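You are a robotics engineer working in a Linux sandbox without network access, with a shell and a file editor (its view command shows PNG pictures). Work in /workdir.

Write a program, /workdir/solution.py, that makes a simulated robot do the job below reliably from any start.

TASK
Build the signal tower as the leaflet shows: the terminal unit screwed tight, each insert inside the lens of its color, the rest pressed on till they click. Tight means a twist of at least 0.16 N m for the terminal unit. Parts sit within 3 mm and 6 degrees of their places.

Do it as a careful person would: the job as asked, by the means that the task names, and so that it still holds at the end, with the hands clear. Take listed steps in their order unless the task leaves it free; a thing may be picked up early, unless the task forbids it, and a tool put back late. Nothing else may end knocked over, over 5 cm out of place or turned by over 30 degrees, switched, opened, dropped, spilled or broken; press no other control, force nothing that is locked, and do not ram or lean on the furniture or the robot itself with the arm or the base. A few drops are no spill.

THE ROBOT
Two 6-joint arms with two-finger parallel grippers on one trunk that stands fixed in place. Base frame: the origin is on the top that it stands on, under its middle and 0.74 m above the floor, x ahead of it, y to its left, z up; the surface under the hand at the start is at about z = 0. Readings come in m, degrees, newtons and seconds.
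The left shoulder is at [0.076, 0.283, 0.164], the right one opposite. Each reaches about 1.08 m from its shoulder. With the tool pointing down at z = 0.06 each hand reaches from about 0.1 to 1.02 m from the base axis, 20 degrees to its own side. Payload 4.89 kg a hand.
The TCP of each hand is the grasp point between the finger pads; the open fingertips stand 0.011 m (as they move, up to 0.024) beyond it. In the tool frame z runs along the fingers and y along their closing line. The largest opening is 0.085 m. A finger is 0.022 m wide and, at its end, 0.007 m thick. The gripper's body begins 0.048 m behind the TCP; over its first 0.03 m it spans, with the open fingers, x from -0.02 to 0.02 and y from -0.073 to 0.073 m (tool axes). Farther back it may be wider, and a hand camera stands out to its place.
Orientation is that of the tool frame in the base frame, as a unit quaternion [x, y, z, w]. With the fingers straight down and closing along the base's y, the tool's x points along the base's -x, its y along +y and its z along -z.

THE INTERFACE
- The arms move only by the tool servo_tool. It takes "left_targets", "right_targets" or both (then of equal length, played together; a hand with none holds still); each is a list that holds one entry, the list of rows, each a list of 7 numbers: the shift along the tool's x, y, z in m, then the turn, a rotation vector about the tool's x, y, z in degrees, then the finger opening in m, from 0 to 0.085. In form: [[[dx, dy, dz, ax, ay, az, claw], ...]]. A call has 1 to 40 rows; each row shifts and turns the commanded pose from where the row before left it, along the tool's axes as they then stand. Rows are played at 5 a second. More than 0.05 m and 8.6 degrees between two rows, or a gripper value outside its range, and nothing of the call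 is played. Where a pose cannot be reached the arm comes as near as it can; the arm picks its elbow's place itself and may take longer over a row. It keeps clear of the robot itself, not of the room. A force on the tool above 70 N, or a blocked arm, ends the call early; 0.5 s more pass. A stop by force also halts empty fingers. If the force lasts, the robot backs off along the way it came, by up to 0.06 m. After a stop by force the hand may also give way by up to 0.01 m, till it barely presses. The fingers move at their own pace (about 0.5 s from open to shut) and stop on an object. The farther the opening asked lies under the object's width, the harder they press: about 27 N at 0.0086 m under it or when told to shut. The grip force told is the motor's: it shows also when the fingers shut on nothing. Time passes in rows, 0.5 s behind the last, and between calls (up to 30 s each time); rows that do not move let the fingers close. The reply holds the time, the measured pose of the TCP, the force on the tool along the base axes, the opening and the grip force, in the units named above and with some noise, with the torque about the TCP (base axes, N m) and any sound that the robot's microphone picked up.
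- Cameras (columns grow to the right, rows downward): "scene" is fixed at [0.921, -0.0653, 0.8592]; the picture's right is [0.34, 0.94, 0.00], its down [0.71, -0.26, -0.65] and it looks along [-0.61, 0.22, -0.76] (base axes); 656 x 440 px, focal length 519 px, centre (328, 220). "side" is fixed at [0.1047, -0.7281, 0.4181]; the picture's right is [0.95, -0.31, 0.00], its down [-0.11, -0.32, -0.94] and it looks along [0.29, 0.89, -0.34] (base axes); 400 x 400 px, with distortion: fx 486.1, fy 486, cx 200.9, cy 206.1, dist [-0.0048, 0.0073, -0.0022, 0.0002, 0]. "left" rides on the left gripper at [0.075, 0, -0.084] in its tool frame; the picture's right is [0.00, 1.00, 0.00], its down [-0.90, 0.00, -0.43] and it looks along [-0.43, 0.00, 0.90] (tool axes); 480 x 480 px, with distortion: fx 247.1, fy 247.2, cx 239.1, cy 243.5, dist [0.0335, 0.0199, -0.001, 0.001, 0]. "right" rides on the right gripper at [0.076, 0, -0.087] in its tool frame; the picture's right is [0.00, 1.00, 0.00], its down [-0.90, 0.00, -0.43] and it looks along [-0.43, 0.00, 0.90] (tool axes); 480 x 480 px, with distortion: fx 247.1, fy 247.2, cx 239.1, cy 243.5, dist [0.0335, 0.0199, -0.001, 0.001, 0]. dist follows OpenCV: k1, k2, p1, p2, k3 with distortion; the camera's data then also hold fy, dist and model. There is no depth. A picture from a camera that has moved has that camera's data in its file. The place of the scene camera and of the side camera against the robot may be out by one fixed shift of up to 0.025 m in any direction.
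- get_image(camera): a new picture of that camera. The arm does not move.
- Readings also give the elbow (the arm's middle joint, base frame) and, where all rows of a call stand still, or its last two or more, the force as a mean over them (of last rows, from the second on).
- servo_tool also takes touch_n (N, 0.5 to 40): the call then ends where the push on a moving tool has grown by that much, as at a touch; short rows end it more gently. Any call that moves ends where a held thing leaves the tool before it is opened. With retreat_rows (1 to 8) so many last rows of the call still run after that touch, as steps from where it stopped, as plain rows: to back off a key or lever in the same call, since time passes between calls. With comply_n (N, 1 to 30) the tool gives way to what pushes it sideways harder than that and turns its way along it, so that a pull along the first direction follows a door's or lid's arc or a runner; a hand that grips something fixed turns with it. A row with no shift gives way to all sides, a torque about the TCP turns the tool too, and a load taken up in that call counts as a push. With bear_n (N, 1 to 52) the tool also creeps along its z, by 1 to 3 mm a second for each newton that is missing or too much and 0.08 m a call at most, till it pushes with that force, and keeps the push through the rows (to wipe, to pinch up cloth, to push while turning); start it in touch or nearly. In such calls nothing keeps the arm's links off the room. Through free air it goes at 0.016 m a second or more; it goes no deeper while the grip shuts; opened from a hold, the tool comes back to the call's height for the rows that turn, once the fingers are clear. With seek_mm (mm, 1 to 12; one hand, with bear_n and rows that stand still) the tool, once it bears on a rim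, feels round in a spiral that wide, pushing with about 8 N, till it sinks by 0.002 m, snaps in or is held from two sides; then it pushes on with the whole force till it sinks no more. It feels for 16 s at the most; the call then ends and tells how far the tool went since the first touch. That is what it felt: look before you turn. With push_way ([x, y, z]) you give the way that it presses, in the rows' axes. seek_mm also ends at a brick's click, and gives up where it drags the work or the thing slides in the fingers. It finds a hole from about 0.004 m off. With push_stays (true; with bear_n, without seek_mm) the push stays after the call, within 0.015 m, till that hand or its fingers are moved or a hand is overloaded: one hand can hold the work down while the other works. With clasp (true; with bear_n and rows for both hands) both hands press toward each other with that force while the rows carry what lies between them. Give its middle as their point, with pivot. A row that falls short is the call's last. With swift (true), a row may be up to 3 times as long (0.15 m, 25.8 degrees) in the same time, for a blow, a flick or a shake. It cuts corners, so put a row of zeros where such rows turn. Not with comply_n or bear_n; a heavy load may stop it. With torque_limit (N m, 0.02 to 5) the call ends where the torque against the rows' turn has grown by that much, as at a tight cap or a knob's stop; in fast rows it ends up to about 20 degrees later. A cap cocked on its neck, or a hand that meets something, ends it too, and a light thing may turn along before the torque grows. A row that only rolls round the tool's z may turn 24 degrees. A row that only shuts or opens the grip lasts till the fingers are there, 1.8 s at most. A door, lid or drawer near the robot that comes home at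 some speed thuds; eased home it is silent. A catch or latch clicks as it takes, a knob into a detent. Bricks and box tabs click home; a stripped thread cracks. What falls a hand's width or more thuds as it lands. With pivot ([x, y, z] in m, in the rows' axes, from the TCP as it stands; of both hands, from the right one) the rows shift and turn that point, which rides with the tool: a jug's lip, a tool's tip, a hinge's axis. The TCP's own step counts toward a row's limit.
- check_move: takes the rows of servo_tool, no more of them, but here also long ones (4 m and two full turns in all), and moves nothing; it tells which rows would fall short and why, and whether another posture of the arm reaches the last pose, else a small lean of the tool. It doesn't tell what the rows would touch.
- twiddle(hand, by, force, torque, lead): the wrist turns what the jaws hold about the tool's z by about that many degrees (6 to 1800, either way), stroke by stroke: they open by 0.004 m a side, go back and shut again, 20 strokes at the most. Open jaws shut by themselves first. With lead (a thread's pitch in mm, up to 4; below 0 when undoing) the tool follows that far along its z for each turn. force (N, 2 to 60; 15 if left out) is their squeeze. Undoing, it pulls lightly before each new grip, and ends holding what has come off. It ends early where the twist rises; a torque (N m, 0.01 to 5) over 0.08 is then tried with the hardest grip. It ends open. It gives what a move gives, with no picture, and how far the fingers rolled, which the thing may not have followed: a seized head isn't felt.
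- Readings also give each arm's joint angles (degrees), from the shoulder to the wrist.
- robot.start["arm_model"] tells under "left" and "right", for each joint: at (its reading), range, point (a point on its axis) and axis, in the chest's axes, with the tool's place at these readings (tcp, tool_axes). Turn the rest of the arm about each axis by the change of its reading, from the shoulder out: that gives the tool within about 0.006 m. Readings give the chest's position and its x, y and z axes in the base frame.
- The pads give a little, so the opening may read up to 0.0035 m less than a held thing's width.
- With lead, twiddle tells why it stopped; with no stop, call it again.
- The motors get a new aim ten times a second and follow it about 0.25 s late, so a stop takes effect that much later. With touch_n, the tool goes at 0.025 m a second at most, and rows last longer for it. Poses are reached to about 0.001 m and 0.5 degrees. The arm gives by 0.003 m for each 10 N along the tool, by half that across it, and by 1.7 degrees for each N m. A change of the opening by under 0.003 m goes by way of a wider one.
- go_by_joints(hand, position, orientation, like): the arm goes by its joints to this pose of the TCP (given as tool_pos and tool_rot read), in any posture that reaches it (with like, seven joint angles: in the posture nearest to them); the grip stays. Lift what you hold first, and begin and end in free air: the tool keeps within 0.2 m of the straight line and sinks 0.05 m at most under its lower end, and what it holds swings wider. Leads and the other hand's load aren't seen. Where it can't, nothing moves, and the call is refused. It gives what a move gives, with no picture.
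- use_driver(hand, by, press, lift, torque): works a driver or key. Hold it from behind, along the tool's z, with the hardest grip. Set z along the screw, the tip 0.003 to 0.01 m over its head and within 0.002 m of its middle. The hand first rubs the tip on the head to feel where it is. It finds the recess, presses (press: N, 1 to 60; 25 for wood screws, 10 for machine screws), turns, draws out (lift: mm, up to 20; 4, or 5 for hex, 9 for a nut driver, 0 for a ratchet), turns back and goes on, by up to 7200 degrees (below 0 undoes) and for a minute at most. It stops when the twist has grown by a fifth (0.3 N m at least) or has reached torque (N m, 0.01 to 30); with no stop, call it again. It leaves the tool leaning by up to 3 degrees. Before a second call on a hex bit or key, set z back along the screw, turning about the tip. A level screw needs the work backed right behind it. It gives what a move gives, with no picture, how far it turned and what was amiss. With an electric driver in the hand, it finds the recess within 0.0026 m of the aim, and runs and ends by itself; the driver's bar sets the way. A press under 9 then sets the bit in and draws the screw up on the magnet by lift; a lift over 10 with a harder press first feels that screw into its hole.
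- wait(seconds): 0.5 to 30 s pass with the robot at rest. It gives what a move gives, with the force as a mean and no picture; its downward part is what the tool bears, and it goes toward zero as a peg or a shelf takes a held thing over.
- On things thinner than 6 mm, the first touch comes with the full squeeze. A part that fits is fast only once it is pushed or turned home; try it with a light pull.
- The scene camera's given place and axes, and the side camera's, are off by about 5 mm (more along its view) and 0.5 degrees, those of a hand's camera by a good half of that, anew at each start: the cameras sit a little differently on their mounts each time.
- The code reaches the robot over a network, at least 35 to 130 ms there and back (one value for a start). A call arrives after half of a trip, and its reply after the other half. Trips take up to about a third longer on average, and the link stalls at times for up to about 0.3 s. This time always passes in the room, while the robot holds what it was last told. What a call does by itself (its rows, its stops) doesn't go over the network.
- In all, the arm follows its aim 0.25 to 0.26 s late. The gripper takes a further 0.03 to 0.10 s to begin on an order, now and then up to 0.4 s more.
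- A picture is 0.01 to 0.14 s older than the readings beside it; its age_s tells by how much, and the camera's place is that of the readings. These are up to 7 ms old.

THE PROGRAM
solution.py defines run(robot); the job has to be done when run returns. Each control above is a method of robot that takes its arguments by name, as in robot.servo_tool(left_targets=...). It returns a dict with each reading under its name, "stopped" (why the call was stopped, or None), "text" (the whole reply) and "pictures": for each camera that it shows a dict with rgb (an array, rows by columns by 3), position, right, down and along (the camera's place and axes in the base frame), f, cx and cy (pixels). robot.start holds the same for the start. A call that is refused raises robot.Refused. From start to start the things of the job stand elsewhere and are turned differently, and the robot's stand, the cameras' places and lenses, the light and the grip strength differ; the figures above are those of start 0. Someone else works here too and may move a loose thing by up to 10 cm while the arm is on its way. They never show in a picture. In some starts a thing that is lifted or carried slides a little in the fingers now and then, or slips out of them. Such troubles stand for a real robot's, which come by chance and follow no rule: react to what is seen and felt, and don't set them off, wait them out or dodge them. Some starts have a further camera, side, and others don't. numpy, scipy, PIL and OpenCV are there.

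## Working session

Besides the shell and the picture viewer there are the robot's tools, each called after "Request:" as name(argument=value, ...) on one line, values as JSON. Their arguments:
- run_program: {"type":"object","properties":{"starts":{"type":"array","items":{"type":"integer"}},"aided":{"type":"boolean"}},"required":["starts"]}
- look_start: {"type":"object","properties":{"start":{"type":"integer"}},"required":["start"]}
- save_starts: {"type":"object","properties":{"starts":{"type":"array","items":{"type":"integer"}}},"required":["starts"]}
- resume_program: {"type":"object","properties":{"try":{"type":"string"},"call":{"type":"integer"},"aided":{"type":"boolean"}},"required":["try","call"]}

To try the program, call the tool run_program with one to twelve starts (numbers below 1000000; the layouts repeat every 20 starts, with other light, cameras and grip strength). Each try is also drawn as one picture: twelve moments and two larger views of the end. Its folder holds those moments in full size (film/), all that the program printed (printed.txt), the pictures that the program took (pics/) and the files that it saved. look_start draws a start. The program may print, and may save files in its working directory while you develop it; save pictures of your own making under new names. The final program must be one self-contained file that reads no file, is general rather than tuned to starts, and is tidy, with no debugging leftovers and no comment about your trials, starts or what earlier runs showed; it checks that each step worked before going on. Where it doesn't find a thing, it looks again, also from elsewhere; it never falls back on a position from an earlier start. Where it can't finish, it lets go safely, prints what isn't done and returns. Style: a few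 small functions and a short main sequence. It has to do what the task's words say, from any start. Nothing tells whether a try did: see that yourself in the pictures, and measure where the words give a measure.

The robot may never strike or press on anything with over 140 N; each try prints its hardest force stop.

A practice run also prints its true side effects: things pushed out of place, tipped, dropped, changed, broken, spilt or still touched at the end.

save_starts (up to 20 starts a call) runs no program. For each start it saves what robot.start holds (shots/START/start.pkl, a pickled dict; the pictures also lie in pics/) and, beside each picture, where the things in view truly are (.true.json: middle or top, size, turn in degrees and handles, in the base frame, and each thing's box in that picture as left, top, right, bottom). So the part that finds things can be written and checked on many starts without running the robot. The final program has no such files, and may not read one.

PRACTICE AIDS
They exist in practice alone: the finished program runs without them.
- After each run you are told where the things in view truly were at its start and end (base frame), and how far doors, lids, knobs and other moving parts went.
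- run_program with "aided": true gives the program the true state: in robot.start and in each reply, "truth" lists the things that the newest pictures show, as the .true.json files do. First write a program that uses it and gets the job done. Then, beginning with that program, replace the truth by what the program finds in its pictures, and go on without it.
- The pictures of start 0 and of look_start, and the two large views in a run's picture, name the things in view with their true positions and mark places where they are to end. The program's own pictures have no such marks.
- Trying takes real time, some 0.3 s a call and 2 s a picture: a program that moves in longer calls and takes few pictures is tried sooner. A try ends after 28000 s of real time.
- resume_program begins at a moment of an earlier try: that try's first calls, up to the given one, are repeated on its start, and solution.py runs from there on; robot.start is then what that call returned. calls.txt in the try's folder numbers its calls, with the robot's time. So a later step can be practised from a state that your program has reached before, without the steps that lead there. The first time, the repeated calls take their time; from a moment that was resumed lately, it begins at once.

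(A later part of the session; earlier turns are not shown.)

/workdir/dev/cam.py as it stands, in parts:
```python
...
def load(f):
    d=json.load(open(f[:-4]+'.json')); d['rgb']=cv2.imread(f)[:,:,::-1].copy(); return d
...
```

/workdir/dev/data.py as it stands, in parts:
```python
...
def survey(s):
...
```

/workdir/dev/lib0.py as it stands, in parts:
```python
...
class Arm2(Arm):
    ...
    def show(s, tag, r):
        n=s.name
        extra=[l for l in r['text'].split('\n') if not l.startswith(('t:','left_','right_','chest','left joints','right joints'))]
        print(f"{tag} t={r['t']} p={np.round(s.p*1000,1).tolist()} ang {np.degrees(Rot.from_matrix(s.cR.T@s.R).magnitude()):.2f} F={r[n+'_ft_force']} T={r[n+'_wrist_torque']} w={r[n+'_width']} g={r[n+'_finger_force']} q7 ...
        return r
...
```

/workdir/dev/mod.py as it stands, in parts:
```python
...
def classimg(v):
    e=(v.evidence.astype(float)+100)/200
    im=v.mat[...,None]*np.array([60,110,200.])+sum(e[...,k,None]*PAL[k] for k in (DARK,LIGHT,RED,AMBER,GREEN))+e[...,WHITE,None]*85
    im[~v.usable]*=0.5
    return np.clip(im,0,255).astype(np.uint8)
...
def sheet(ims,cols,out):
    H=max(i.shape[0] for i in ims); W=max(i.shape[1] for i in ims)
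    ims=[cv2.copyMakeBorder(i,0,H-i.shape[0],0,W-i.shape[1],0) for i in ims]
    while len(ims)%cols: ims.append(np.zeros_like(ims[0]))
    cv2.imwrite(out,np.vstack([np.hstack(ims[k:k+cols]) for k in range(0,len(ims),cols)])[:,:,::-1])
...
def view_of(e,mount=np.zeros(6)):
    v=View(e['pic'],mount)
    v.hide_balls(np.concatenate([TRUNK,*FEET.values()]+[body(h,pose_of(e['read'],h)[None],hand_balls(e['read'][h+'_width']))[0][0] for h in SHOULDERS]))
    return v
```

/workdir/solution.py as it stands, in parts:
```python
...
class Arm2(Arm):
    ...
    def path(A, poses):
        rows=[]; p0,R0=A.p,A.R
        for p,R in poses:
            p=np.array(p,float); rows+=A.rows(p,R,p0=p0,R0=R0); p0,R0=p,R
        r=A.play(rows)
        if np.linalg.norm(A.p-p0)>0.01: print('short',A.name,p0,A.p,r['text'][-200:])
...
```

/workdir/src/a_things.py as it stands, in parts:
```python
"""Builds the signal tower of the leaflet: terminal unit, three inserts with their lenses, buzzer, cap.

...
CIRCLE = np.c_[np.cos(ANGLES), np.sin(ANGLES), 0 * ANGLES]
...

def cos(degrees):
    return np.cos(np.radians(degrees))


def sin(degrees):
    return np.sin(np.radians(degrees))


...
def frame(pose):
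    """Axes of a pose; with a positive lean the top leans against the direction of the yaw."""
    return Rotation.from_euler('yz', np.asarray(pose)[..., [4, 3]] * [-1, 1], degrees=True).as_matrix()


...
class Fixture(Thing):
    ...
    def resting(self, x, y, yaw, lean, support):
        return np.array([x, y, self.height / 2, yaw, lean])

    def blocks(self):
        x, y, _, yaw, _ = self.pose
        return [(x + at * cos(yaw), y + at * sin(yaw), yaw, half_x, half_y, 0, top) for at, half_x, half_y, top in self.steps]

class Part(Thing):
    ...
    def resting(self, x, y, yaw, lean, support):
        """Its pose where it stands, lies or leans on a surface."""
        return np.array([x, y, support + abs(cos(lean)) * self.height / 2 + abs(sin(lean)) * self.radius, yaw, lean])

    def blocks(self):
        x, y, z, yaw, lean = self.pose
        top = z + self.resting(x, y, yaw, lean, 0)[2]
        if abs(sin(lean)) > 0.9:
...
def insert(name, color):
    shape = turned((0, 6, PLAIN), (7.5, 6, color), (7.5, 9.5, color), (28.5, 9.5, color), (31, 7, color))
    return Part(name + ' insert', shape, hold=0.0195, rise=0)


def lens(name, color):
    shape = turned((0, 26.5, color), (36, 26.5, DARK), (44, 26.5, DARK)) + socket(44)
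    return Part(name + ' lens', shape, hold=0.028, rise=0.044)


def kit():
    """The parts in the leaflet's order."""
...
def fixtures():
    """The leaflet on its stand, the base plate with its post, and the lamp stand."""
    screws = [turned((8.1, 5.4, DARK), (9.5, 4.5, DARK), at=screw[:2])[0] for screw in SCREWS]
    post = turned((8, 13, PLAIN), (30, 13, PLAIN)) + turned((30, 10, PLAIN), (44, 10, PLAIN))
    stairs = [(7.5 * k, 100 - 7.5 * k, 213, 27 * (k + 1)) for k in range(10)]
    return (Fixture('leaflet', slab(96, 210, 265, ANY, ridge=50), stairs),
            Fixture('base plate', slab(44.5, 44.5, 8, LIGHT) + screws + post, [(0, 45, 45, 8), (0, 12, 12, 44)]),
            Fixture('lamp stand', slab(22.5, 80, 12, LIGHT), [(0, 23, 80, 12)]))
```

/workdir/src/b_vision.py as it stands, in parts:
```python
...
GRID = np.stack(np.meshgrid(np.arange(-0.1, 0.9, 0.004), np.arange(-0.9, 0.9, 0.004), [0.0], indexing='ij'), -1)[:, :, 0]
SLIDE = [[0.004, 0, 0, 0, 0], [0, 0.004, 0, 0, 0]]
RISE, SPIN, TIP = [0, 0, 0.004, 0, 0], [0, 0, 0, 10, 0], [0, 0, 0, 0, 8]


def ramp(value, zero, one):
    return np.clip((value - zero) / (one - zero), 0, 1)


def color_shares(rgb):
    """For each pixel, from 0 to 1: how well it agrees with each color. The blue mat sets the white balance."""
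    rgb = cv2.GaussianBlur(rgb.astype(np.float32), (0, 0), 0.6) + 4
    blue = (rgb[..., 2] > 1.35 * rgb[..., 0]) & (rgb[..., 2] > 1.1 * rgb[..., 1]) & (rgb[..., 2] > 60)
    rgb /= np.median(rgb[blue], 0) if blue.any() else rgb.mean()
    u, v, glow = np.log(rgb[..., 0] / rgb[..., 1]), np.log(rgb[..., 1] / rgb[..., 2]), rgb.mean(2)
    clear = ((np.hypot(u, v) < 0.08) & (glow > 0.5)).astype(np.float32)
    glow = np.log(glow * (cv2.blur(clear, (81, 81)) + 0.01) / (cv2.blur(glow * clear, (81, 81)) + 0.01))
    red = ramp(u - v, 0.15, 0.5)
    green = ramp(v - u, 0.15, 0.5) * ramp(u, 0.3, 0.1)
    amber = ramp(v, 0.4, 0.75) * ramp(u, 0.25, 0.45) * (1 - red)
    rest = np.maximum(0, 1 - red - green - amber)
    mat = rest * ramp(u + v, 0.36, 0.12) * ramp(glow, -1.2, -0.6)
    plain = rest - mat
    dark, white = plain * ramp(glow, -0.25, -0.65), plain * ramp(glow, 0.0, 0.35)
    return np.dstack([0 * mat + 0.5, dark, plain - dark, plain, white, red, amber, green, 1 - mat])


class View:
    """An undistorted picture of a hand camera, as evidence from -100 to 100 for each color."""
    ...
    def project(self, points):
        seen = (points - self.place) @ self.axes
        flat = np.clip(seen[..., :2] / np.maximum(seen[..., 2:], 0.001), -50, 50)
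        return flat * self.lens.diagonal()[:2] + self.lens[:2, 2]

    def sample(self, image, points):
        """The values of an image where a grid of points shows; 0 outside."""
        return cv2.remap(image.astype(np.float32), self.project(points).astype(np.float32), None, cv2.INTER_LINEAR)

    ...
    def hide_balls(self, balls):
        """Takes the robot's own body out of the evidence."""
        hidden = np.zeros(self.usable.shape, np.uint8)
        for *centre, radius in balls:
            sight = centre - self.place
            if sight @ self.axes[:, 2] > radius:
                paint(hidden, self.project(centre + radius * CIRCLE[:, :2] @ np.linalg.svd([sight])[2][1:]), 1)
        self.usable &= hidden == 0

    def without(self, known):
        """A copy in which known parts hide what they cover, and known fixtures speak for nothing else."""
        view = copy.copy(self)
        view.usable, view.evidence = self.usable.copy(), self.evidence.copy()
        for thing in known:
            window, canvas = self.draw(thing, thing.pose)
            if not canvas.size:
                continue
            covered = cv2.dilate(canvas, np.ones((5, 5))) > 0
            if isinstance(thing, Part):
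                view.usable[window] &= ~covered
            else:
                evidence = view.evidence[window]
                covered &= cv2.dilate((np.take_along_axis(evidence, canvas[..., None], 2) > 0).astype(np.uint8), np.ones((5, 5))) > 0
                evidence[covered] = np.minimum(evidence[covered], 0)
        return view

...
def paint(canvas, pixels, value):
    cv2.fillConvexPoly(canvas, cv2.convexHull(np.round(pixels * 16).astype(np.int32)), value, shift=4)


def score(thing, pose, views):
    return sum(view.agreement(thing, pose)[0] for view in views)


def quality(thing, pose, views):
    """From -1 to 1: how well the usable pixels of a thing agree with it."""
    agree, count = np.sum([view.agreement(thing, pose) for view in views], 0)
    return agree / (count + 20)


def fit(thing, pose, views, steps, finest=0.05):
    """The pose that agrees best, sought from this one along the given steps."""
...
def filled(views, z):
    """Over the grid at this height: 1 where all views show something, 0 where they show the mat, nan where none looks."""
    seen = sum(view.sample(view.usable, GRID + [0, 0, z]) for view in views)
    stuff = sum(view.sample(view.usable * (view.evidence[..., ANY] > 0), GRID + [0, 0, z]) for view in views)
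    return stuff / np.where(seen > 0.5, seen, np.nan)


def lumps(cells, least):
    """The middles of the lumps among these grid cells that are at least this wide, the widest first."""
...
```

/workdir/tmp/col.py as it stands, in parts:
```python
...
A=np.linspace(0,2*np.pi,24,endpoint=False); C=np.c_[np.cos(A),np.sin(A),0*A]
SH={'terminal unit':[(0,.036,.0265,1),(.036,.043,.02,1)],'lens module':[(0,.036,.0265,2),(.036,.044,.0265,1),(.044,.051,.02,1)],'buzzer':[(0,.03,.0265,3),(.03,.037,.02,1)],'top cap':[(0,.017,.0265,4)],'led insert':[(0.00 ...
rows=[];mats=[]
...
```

View /workdir/tmp/a.png

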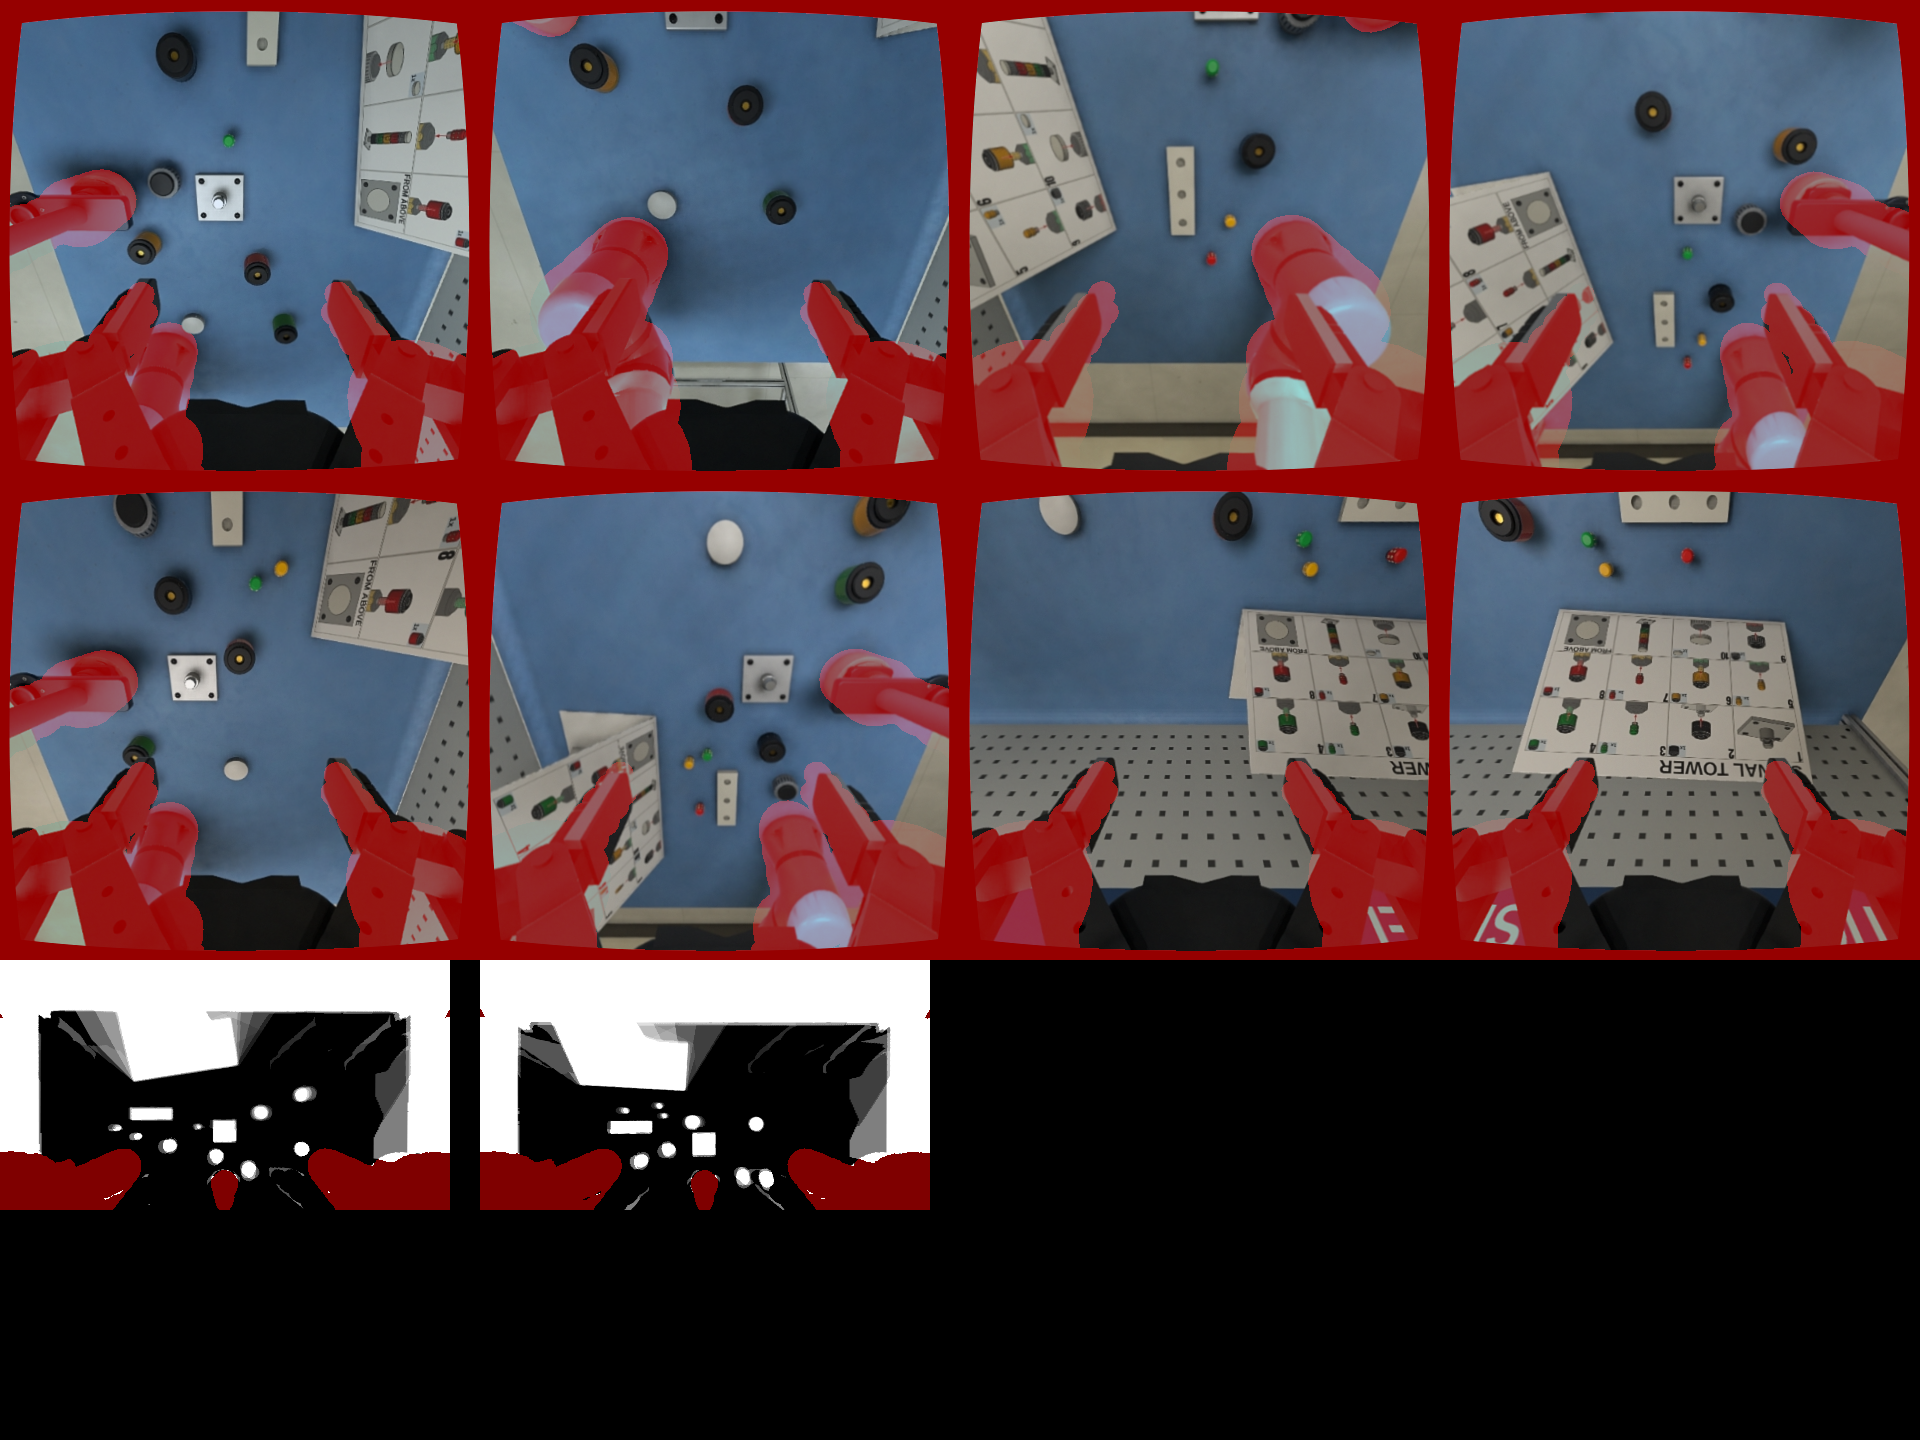

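```bash
cd /workdir && python3 - <<'EOF'
s=open('/workdir/src/b_vision.py').read()
s=s.replace("""        flat = np.clip(seen[..., :2] / np.maximum(seen[..., 2:], 0.001), -50, 50)
        return flat * self.lens.diagonal()[:2] + self.lens[:2, 2]
""","""        depth = np.maximum(seen[..., 2:], 0.02 * abs(seen).sum(-1, keepdims=True))
        return seen[..., :2] / depth * self.lens.diagonal()[:2] + self.lens[:2, 2]
""")
s=s.replace("""            if sight @ self.axes[:, 2] > radius:
                paint(hidden, self.project(centre + radius * CIRCLE[:, :2] @ np.linalg.svd([sight])[2][1:]), 1)
""","""            if sight @ self.axes[:, 2] > radius / 2:
                rim = (1.1 * radius + 0.004) * CIRCLE[:, :2] @ np.linalg.svd([sight])[2][1:]
                paint(hidden, self.project(centre + rim), 1)
""")
s=s.replace('''    def without(self, known):
        """A copy in which known parts hide what they cover, and known fixtures speak for nothing else."""
        view = copy.copy(self)
        view.usable, view.evidence = self.usable.copy(), self.evidence.copy()
''','''    def without(self, known, edges):
        """A copy in which known parts hide what they cover; known fixtures and the room speak for nothing."""
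        view = copy.copy(self)
        view.usable, view.evidence = self.usable.copy(), self.evidence.copy()
        rays = np.dstack([*np.indices(self.usable.shape)[::-1], self.usable * 0 + 1]) @ (self.axes @ np.linalg.inv(self.lens)).T
        ground = self.place[:2] + rays[..., :2] * self.place[2] / np.maximum(-rays[..., 2:], 1e-3)
        room = ((ground < edges[0]) | (ground > edges[1])).any(2)
        view.evidence[room] = np.minimum(view.evidence[room], 0)
''')
open('/workdir/src/b_vision.py','w').write(s)
EOF
cat > src/d_bench.py <<'EOF'
# ---------------------------------------------------------------- what is where

class Bench:
    """What is known of the things and the mat that they lie on."""

    def __init__(self):
        self.parts, self.built = kit(), []
        self.leaflet, self.plate, self.stand = self.fixtures = fixtures()
        self.edges = None

    def known(self, but=()):
        return [thing for thing in (*self.fixtures, *self.parts) if thing.pose is not None and thing not in but]

    def loose(self):
        return [part for part in self.parts if part not in self.built]

    def support(self, x, y):
        """The height of the surface at this spot."""
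        for flat in self.known(but=[self.leaflet, *self.parts]):
            _, half_x, half_y, top = flat.steps[0]
            if (abs(([x, y, 0] - flat.pose[:3]) @ frame(flat.pose))[:2] < [half_x, half_y]).all():
                return top
        return 0.0

    def measure_mat(self, views):
        patches, _ = ndimage.label(ndimage.binary_opening(filled(views, 0) < 0.5, iterations=2))
        mat = GRID[patches == np.bincount(patches[patches > 0]).argmax()][:, :2]
        self.edges = mat.min(0) + 0.005, mat.max(0) - 0.005

    def best_guess(self, wanted, spot, views):
        """Which of the wanted things explains a lump best: its score, the thing and its pose."""
        views = [view for view in views if view.sample(view.usable, np.array([[[*spot, 0.02]]])) > 0]
        guesses = [(thing, thing.resting(*spot, *posture, self.support(*spot))) for thing in wanted for posture in thing.postures]
        guesses.sort(key=lambda guess: -score(*guess, views))
        guesses = guesses[:5] + [guess for guess in guesses[5:] if not guess[1][3:].any() and score(*guess, views) > 0]
        fitted = [(thing, fit(thing, pose, views, thing.freedom(pose), 0.2)) for thing, pose in guesses]
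        return max(((score(thing, pose, views), thing, pose) for thing, pose in fitted), key=lambda guess: guess[0])

    def find(self, wanted, views, least=0.01):
        """Gives a pose to each of the wanted things that the views show."""
        wanted = list(wanted)
        while wanted:
            rest = [view.without(self.known(but=wanted), self.edges) for view in views]
            guesses = [self.best_guess(wanted, spot, rest)[1:] for spot in lumps(filled(rest, 0.012) > 0.6, least)]
            sure = sorted(((quality(*guess, rest), *guess) for guess in guesses), key=lambda guess: -guess[0])
            before = len(wanted)
            for agreement, thing, pose in sure:
                if agreement > 0.45 and thing in wanted:
                    thing.pose = pose
                    thing.q = agreement
                    wanted.remove(thing)
            if len(wanted) == before:
                break
        return not wanted


EOF
python3 - <<'EOF'
s=open('/workdir/src/a_things.py').read()
s=s.replace('''        return np.array([x, y, self.height / 2, yaw, lean])
''','''        return np.array([x, y, self.height / 2, yaw, lean])

    def freedom(self, pose):
        return np.array([*SLIDE, SPIN]) * self.radius / 0.03
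''')
s=s.replace('''abs(sin(lean)) * self.radius, yaw, lean])
''','''abs(sin(lean)) * self.radius, yaw, lean])

    def freedom(self, pose):
        return [*SLIDE, SPIN] if pose[4] % 180 else SLIDE
''')
s=s.replace("np.array([*SLIDE, SPIN]) * self.radius / 0.03","[*np.multiply(SLIDE, self.radius / 0.02), SPIN]")
s=s.replace("\n\ndef cos(","SLIDE = [[0.004, 0, 0, 0, 0], [0, 0.004, 0, 0, 0]]\nRISE, SPIN, TIP = [0, 0, 0.004, 0, 0], [0, 0, 0, 10, 0], [0, 0, 0, 0, 8]\n\n\ndef cos(",1)
open('/workdir/src/a_things.py','w').write(s)
s=open('/workdir/src/b_vision.py').read()
s=s.replace("SLIDE = [[0.004, 0, 0, 0, 0], [0, 0.004, 0, 0, 0]]\nRISE, SPIN, TIP = [0, 0, 0.004, 0, 0], [0, 0, 0, 10, 0], [0, 0, 0, 0, 8]\n","")
open('/workdir/src/b_vision.py','w').write(s)
EOF
cat > tmp/t2.py <<'EOF'
import sys; sys.path.insert(0,'dev')
from mod import *; from data import *
import time
NAME={'insert':'led insert','lens':'lens module','unit':'terminal unit','buzzer':'buzzer','cap':'top cap','leaflet':'leaflet','stand':'lamp stand'}
for s in map(int,sys.argv[1:]):
    log,T=survey(s); vs=[view_of(e) for e in log]; b=Bench(); t0=time.time()
    b.measure_mat(vs[:5]); b.find([b.leaflet],vs[:5],0.14); t1=time.time(); b.find([b.plate],vs[:5],0.07); b.find([b.stand],vs[:5],0.035); t2=time.time(); b.find(b.parts,vs); t3=time.time()
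    print(s,'edges',np.round(b.edges,3).tolist(),'time %.1f %.1f %.1f'%(t1-t0,t2-t1,t3-t2), 'plate',np.round(b.plate.pose,3))
    out=[]
    for th in (*b.fixtures,*b.parts):
        n=NAME.get(th.name.split()[-1])
        if th.pose is None: out.append(th.name+' MISSING'); continue
        if n is None: continue
        t=min((t for t in T if t['name']==n),key=lambda t:np.linalg.norm(t['centre']-th.pose[:3]))
        e=np.round((th.pose[:3]-t['centre'])*1000).astype(int).tolist()
        out.append(f"{th.name[:3]}{th.name.split()[-1][:1]} {e} q{th.q:.2f}"+(f" yaw {th.pose[3]-90-t['yaw']:.0f}" if th in b.fixtures else '')+(f" LEAN {th.pose[3:].round()}" if th.pose[4] else ''))
    print('   ','; '.join(out))
EOF
python3 tmp/t2.py 0 1 2 3 4 5 6 7 8 9 > tmp/o1.txt & python3 tmp/t2.py 10 11 12 13 14 15 16 17 18 19 > tmp/o2.txt; wait; cat tmp/o1.txt tmp/o2.txt
```

```text
0 edges [[-0.039, -0.587], [0.775, 0.803]] time 1.2 4.8 20.9 plate [ 0.308  0.149  0.022 -0.292  0.   ]
    leal [-2, -8, -1] q0.65 yaw -0; lams [-1, -6, 0] q0.92 yaw -0; teru [1, 1, -1] q0.55; grei [-2, -2, -1] q0.66; grel [-2, 0, -1] q0.53; amber insert MISSING; amber lens MISSING; redi [-1, -2, -1] q0.75; redl [-1, -1, -1] q0.56; buzb [72, -486, 0] q0.67 LEAN [  0. 180.]; topc [-58, 293, 0] q0.95 LEAN [  0. 180.]
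1 edges [[-0.087, -0.739], [0.747, 0.739]] time 2.9 5.8 13.5 plate [ 0.269  0.     0.022 -0.261  0.   ]
    leal [7, 3, -1] q0.86 yaw 1; lams [6, -2, 0] q0.89 yaw -0; teru [2, 2, -1] q0.55; grei [2, -1, -1] q0.48; grel [2, -4, -1] q0.52; amber insert MISSING; amber lens MISSING; redi [2, -8, -1] q0.55; red lens MISSING; buzb [170, -324, 0] q0.62 LEAN [  0. 180.]; topc [-359, 324, 0] q0.89 LEAN [  0. 180.]
2 edges [[-0.091, -0.791], [0.739, 0.691]] time 2.4 7.8 14.6 plate [ 0.26  -0.05   0.022 -0.291  0.   ]
    leal [1, -1, -1] q0.70 yaw 1; lams [-1, 0, 0] q0.97 yaw 0; teru [-1, 0, -1] q0.68; grei [-1, -1, -1] q0.76; grel [0, 0, -1] q0.63; ambi [-3, 0, -1] q0.58; ambl [0, -1, -1] q0.60; redi [-1, -2, -1] q0.74; redl [-1, -4, -1] q0.59; buzb [2, -2, 0] q0.77 LEAN [  0. 180.]; topc [-1, 0, 0] q0.87 LEAN [  0. 180.]
3 edges [[-0.047, -0.795], [0.783, 0.683]] time 2.7 7.4 14.5 plate [ 0.306 -0.054  0.022 -0.781  0.   ]
    leal [-5, -3, -1] q0.69 yaw 0; lams [-4, -4, 0] q0.92 yaw -0; teru [-1, 2, -1] q0.56; grei [-2, -1, -1] q0.54; grel [0, 1, -1] q0.47; amber insert MISSING; amber lens MISSING; red insert MISSING; redl [0, 0, -1] q0.48; buzb [-4, 1, 0] q0.86 LEAN [  0. 180.]; topc [-3, 1, 0] q0.92 LEAN [  0. 180.]
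4 edges [[-0.047, -0.803], [0.791, 0.687]] time 2.2 5.9 16.1 plate [ 0.308 -0.052  0.022 -0.224  0.   ]
    leal [1, -3, -1] q0.75 yaw -0; lams [-1, -3, 0] q0.94 yaw 0; teru [0, 0, -1] q0.69; grei [0, -1, -1] q0.74; grel [-1, -2, -1] q0.65; amber insert MISSING; ambl [0, 1, -1] q0.58; redi [0, -1, -1] q0.76; redl [0, -1, -1] q0.62; buzb [2, 1, 0] q0.80 LEAN [  0. 180.]; topc [-1, -1, 0] q0.85 LEAN [  0. 180.]
5 edges [[-0.095, -0.743], [0.695, 0.747]] time 2.1 6.1 13.1 plate [ 0.216 -0.001  0.022  0.322  0.   ]
    leal [4, 6, -1] q0.69 yaw -0; lams [3, 6, 0] q0.97 yaw 1; teru [5, 1, -1] q0.61; grei [1, 2, -1] q0.49; green lens MISSING; amber insert MISSING; ambl [6, -1, -1] q0.48; redi [2, 6, -1] q0.60; redl [3, 3, -1] q0.52; buzb [4, 0, 0] q0.76 LEAN [  0. 180.]; topc [7, 2, 0] q0.89 LEAN [  0. 180.]
6 edges [[-0.083, -0.691], [0.743, 0.787]] time 1.8 5.1 20.5 plate [0.268 0.051 0.022 0.832 0.   ]
    leal [8, 3, -1] q0.69 yaw -0; lams [8, 1, 0] q0.96 yaw -0; teru [3, 1, 5] q0.58 LEAN [186.  90.]; green insert MISSING; green lens MISSING; amber insert MISSING; amber lens MISSING; red insert MISSING; red lens MISSING; buzb [-89, -281, 8] q0.57 LEAN [17. 90.]; topc [84, 378, 0] q0.79 LEAN [  0. 180.]
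7 edges [[-0.043, -0.691], [0.787, 0.795]] time 1.5 6.5 14.5 plate [0.304 0.052 0.022 0.    0.   ]
    leal [-2, 2, -1] q0.56 yaw 0; lams [-5, 3, 0] q0.93 yaw -0; teru [1, 3, -1] q0.56; green insert MISSING; grel [1, 3, -1] q0.50; amber insert MISSING; amber lens MISSING; redi [0, 3, -1] q0.50; redl [1, 1, -1] q0.51; buzb [-301, -157, 0] q0.58 LEAN [  0. 180.]; topc [8, 210, 0] q0.87 LEAN [  0. 180.]
8 edges [[-0.091, -0.739], [0.739, 0.739]] time 1.8 4.9 7.3 plate [0.261 0.    0.022 0.556 0.   ]
    leal [2, -1, -1] q0.74 yaw 0; lams [1, 0, 0] q0.99 yaw -0; teru [2, 2, -1] q0.63; grei [3, 2, -1] q0.83; grel [1, 2, -1] q0.57; ambi [1, 2, -1] q0.47; ambl [1, 1, -1] q0.55; redi [2, 0, -1] q0.78; redl [2, 0, -1] q0.65; buzb [2, -3, 0] q0.79 LEAN [  0. 180.]; topc [0, 1, 0] q0.91 LEAN [  0. 180.]
9 edges [[-0.091, -0.639], [0.743, 0.847]] time 1.4 4.9 16.7 plate [ 0.26   0.102  0.022 -0.617  0.   ]
    leal [1, 4, -1] q0.66 yaw 0; lams [-1, 3, 0] q0.98 yaw 0; terminal unit MISSING; grei [0, 1, 0] q0.65 LEAN [99. 90.]; grel [1, 3, -1] q0.64; amber insert MISSING; ambl [1, 3, -1] q0.54; redi [-1, 0, -1] q0.72; redl [1, 1, -1] q0.57; buzb [-271, -246, 0] q0.65 LEAN [  0. 180.]; topc [144, 380, 0] q0.90 LEAN [  0. 180.]
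10 edges [[-0.095, -0.743], [0.735, 0.735]] time 2.9 5.4 12.5 plate [ 0.256 -0.002  0.022  0.155  0.   ]
    leal [-2, -4, -1] q0.62 yaw -0; lams [-2, -3, 0] q0.96 yaw -0; terminal unit MISSING; grei [-2, -1, -1] q0.68; grel [-3, -2, -1] q0.62; amber insert MISSING; amber lens MISSING; redi [-1, -2, -1] q0.65; redl [-1, -1, -1] q0.60; buzb [248, -190, 0] q0.65 LEAN [  0. 180.]; topc [-3, -1, 0] q0.89 LEAN [  0. 180.]
11 edges [[-0.087, -0.739], [0.739, 0.747]] time 1.8 6.0 14.7 plate [0.258 0.002 0.022 0.91  0.   ]
    leal [-2, 6, -1] q0.64 yaw 1; lams [-3, 4, 0] q0.92 yaw 1; teru [0, 3, -1] q0.64; grei [1, 3, -1] q0.50; grel [0, 4, -1] q0.55; amber insert MISSING; ambl [0, 1, -1] q0.48; redi [1, 2, -1] q0.56; redl [0, 0, -1] q0.63; buzb [-2, 2, 0] q0.87 LEAN [  0. 180.]; topc [1, 2, 0] q0.85 LEAN [  0. 180.]
12 edges [[-0.043, -0.591], [0.787, 0.883]] time 1.6 4.7 19.2 plate [ 0.309  0.149  0.022 -0.915  0.   ]
    leal [0, -5, -1] q0.64 yaw 0; lams [0, -3, 0] q0.98 yaw -0; teru [-1, -1, -1] q0.61; grei [-2, -2, -1] q0.70; grel [0, -1, -1] q0.66; ambi [-1, 0, -1] q0.52; ambl [0, -1, -1] q0.53; red insert MISSING; redl [-1, -2, -1] q0.61; buzb [98, -598, 0] q0.67 LEAN [  0. 180.]; topc [-104, 600, 0] q0.96 LEAN [  0. 180.]
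13 edges [[-0.095, -0.735], [0.639, 0.739]] time 2.2 4.6 10.9 plate [ 0.164  0.001  0.022 -0.538  0.   ]
    leal [0, 2, -1] q0.72 yaw 0; lams [2, 1, 0] q0.96 yaw -0; teru [-2, 2, -1] q0.63; grei [0, 2, -1] q0.78; grel [0, 1, -1] q0.53; ambi [0, 2, -1] q0.49; ambl [-5, -1, -1] q0.48; redi [0, 3, -1] q0.76; redl [0, 1, -1] q0.64; buzb [1, 2, 0] q0.78 LEAN [  0. 180.]; topc [1, 2, 0] q0.92 LEAN [  0. 180.]
14 edges [[-0.043, -0.691], [0.783, 0.783]] time 1.6 7.1 20.7 plate [0.309 0.045 0.022 0.524 0.   ]
    leal [-2, -5, -1] q0.62 yaw -0; lams [-2, -5, 0] q0.92 yaw 0; teru [0, -2, -1] q0.55; grei [-3, 2, -1] q0.50; grel [-2, -2, -1] q0.58; amber insert MISSING; amber lens MISSING; redi [-1, -3, -1] q0.51; redl [-2, -3, -1] q0.52; buzb [0, -2, 0] q0.79 LEAN [  0. 180.]; topc [0, -4, 0] q0.86 LEAN [  0. 180.]
15 edges [[-0.039, -0.591], [0.791, 0.835]] time 1.0 4.7 13.7 plate [0.312 0.15  0.022 0.241 0.   ]
    leal [2, 0, -1] q0.68 yaw -0; lams [2, 0, 0] q0.97 yaw -0; teru [0, 1, -1] q0.61; grei [2, 0, -1] q0.75; grel [0, 2, -1] q0.57; amber insert MISSING; amber lens MISSING; redi [0, 1, -1] q0.84; redl [3, 2, -1] q0.75; buzb [5, -508, 0] q0.68 LEAN [  0. 180.]; topc [-336, 454, 0] q0.94 LEAN [  0. 180.]
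16 edges [[-0.087, -0.843], [0.747, 0.647]] time 2.7 7.0 18.4 plate [ 0.262 -0.098  0.022 -0.174  0.   ]
    leal [3, 5, -1] q0.81 yaw 0; lams [2, 3, 0] q0.97 yaw -0; teru [2, 1, -1] q0.65; grei [3, 0, -1] q0.73; grel [3, 0, -1] q0.64; amber insert MISSING; amber lens MISSING; redi [3, 1, -1] q0.66; redl [3, 0, -1] q0.62; buzb [2, -449, 0] q0.58 LEAN [  0. 180.]; topc [-9, 567, 0] q0.92 LEAN [  0. 180.]
17 edges [[-0.047, -0.699], [0.795, 0.783]] time 1.9 5.8 17.7 plate [ 0.312  0.047  0.022 -0.594  0.   ]
    leal [4, -1, -1] q0.61 yaw 1; lams [1, -3, 0] q0.94 yaw 0; teru [0, -1, -1] q0.55; grei [1, -2, -1] q0.64; grel [2, -1, -1] q0.55; ambi [-1, -2, -1] q0.47; amber lens MISSING; redi [1, 0, -1] q0.56; redl [-3, -2, -1] q0.48; buzb [94, -250, 0] q0.49 LEAN [  0. 180.]; topc [-99, 255, 0] q0.89 LEAN [  0. 180.]
18 edges [[-0.095, -0.851], [0.747, 0.639]] time 4.5 6.4 11.1 plate [ 0.262 -0.103  0.022  0.302  0.   ]
    leal [3, -3, -1] q0.84 yaw 0; lams [2, -4, 0] q0.89 yaw 0; teru [-2, -1, -1] q0.57; grei [0, 0, -1] q0.62; grel [-3, -5, -1] q0.51; ambi [-3, -3, -1] q0.49; ambl [0, -2, -1] q0.50; redi [0, -3, -1] q0.58; redl [-1, -3, -1] q0.55; buzb [0, 0, 0] q0.75 LEAN [  0. 180.]; topc [-2, 0, 0] q0.82 LEAN [  0. 180.]
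19 edges [[-0.035, -0.691], [0.783, 0.791]] time 1.3 6.5 13.1 plate [ 0.308  0.054  0.022 -0.674  0.   ]
    leal [-4, 6, -1] q0.57 yaw 1; lams [-3, 4, 0] q0.98 yaw -0; teru [0, 3, -1] q0.59; grei [-1, 0, -1] q0.64; grel [0, 2, -1] q0.59; ambi [-1, 1, -1] q0.51; amber lens MISSING; redi [0, 1, -1] q0.62; redl [1, 2, -1] q0.61; buzb [157, -48, 0] q0.67 LEAN [  0. 180.]; topc [-196, 445, 0] q0.90 LEAN [  0. 180.]
```

```bash
cd /workdir && python3 - <<'EOF'
s=open('/workdir/src/b_vision.py').read()
s=s.replace("""    green = ramp(v - u, 0.15, 0.5) * ramp(u, 0.3, 0.1)
    amber = ramp(v, 0.4, 0.75) * ramp(u, 0.25, 0.45) * (1 - red)
""","""    green = ramp(v - u, 0.15, 0.5) * ramp(u, 0.22, 0.07)
    amber = ramp(v, 0.38, 0.68) * ramp(u, 0.1, 0.25) * (1 - red)
""")
s=s.replace("""    mat = rest * ramp(u + v, 0.36, 0.12) * ramp(glow, -1.2, -0.6)
""","""    blueness = np.maximum(0, rgb[..., 2] - 0.6 * rgb[..., 0]) / 0.4 / light
    mat = rest * ramp(blueness / np.maximum(cv2.dilate(blueness, np.ones((7, 7))), 0.6), 0.3, 0.7)
""")
s=s.replace("""    glow = np.log(glow * (cv2.blur(clear, (81, 81)) + 0.01) / (cv2.blur(glow * clear, (81, 81)) + 0.01))
""","""    light = (cv2.blur(glow * clear, (81, 81)) + 0.01) / (cv2.blur(clear, (81, 81)) + 0.01)
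    glow = np.log(glow / light)
""")
s=s.replace("dark, white = plain * ramp(glow, -0.25, -0.65), plain * ramp(glow, 0.0, 0.35)","dark, white = plain * ramp(glow, -0.2, -0.6), plain * ramp(glow, -0.05, 0.3)")
s=s.replace("plain - dark, plain, white","plain - dark, 0.75 * plain, white")
open('/workdir/src/b_vision.py','w').write(s)
s=open('/workdir/src/a_things.py').read()
s=s.replace("""    return Rotation.from_euler('yz', np.asarray(pose)[..., [4, 3]] * [-1, 1], degrees=True).as_matrix()
""","""    (c, a), (s, b) = cos(pose.T[3:]), sin(pose.T[3:])
    return np.array([[c * a, s * a, b], [-s, c, 0 * c], [-c * b, -s * b, a]]).T
""")
open('/workdir/src/a_things.py','w').write(s)
EOF
cat > tmp/t1.py <<'EOF'
import sys; sys.path.insert(0,'dev')
from mod import *; from data import *; from cam import load
P=np.random.randn(4,5)*40; print(abs(frame(P)-Rotation.from_euler('yz', P[..., [4, 3]] * [-1, 1], degrees=True).as_matrix()).max(), abs(frame(P[0])-frame(P)[0]).max())
ims=[]
for s,k in ((1,4),(3,4),(6,4),(7,8)):
    log,T=survey(s); v=View(log[k]['pic'],np.zeros(6)); ims+= [cv2.resize(i[60:300,120:360],None,fx=2,fy=2,interpolation=cv2.INTER_NEAREST) for i in (v.rgb,classimg(v))]
for f in ('004_start0/pics/054','004_start0/pics/060','004_start0/pics/064','005_start0/pics/029'):
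    v=View(load(f'runs/{f}_left.png'),np.zeros(6)); ims+= [cv2.resize(i[120:360,120:360],None,fx=2,fy=2,interpolation=cv2.INTER_NEAREST) for i in (v.rgb,classimg(v))]
sheet(ims,4,'tmp/a.png')
EOF
python3 tmp/t1.py
```

```text
2.220446049250313e-16 0.0Traceback (most recent call last):
  File "/workdir/tmp/t1.py", line 6, in <module>
    log,T=survey(s); v=View(log[k]['pic'],np.zeros(6)); ims+= [cv2.resize(i[60:300,120:360],None,fx=2,fy=2,interpolation=cv2.INTER_NEAREST) for i in (v.rgb,classimg(v))]
                                                                                                                                                            ~~~~~~~~^^^
  File "/workdir/dev/mod.py", line 6, in classimg
    im=v.mat[...,None]*np.array([60,110,200.])+sum(e[...,k,None]*PAL[k] for k in (DARK,LIGHT,RED,AMBER,GREEN))+e[...,WHITE,None]*85
       ^^^^^
AttributeError: 'View' object has no attribute 'mat'
```

View /workdir/tmp/a.png

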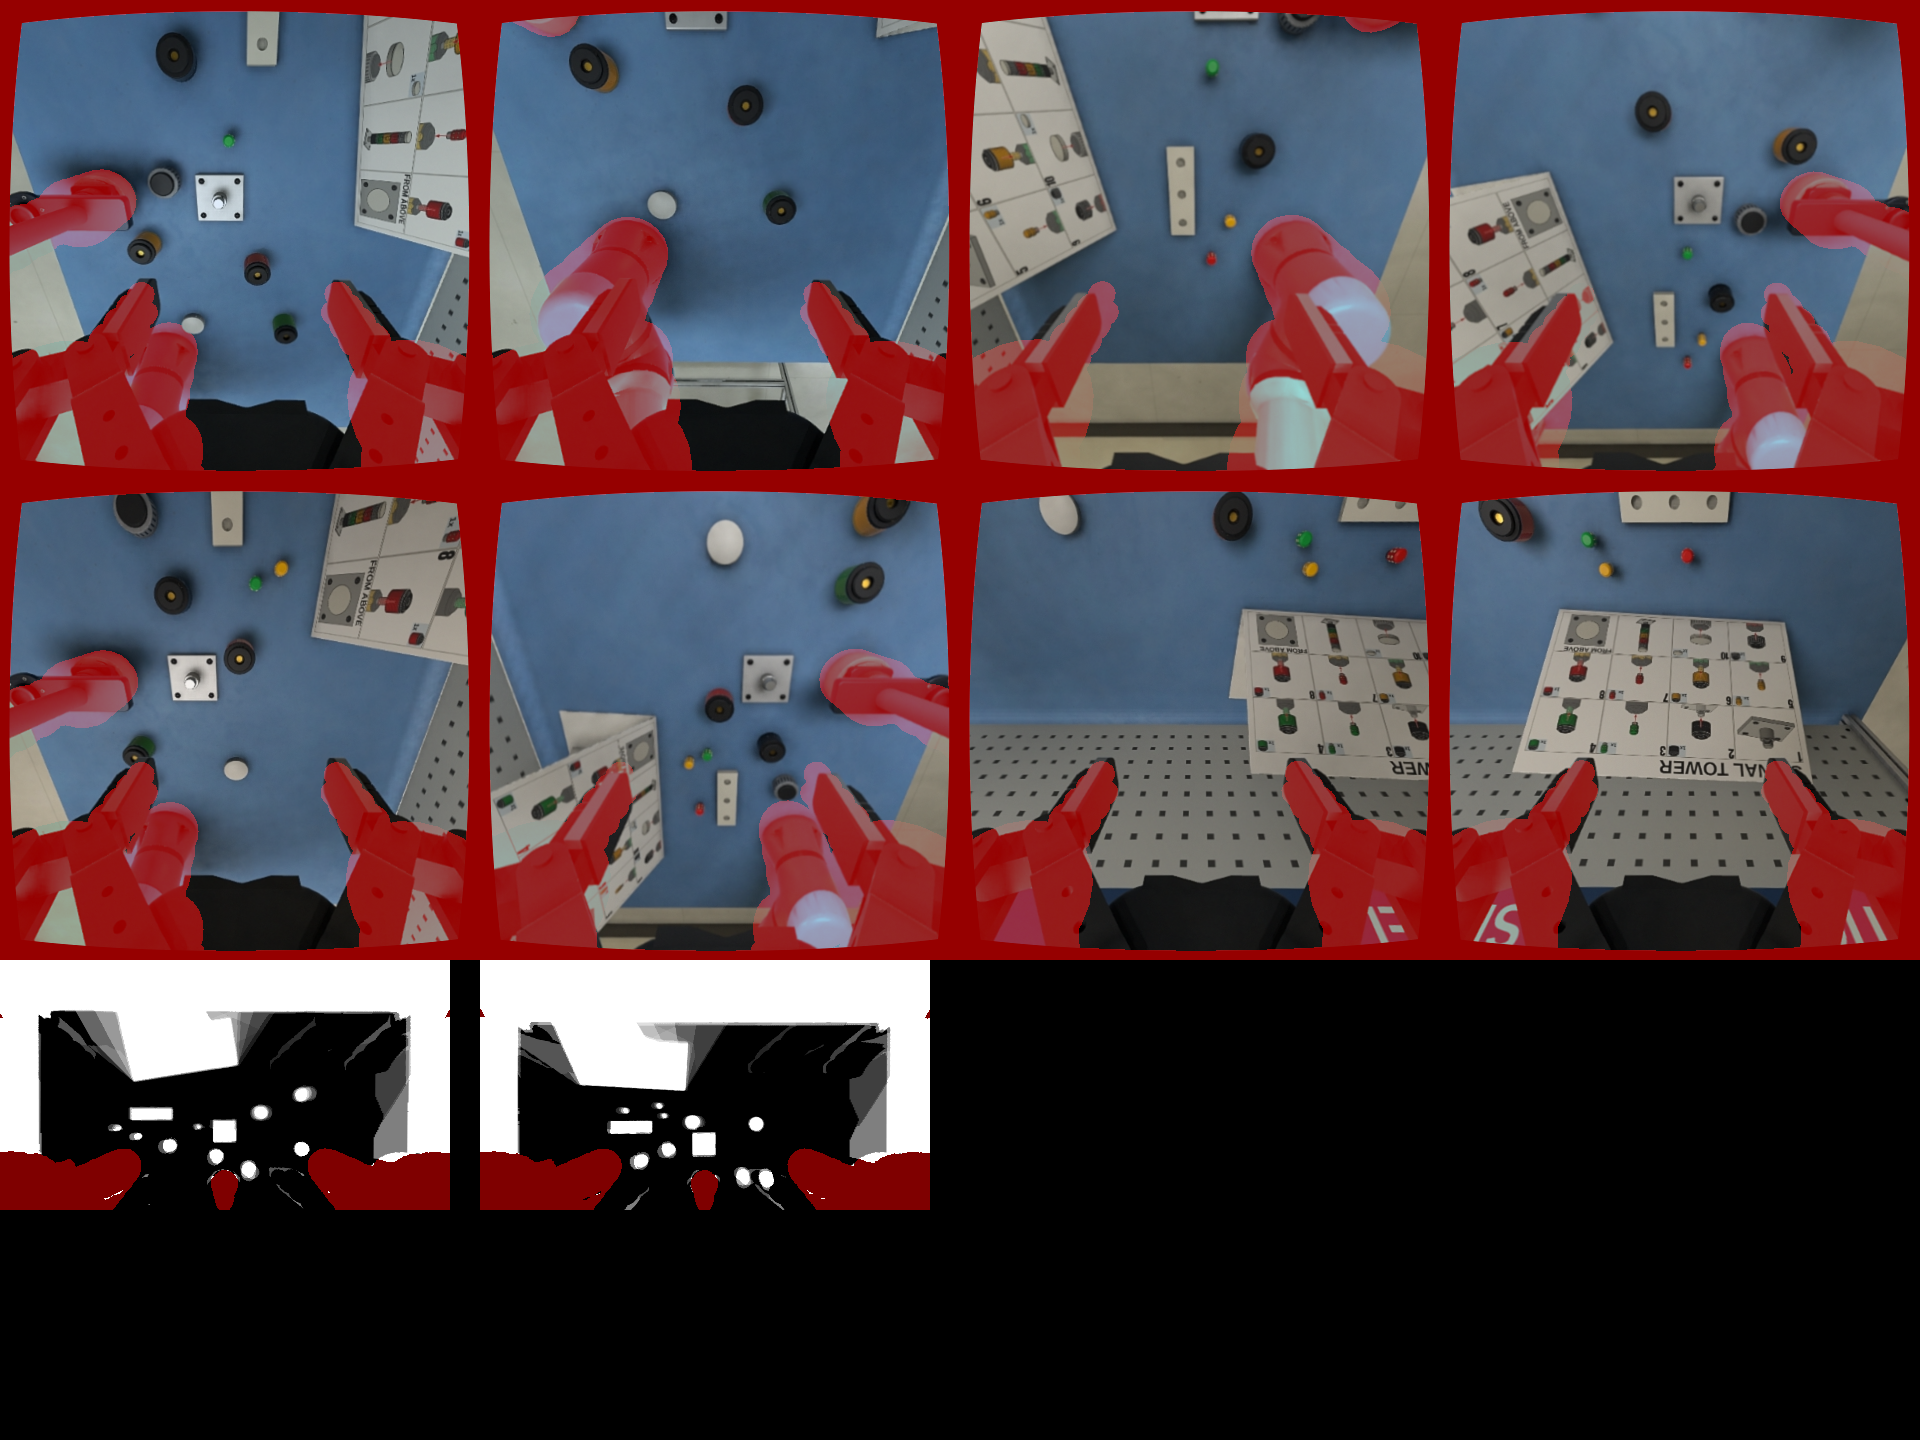

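```bash
cd /workdir && sed -i 's/im=v.mat\[...,None\]/im=(1-e[...,ANY,None])/' dev/mod.py && python3 tmp/t1.py
```

```text
1.249000902703301e-16 0.0
```

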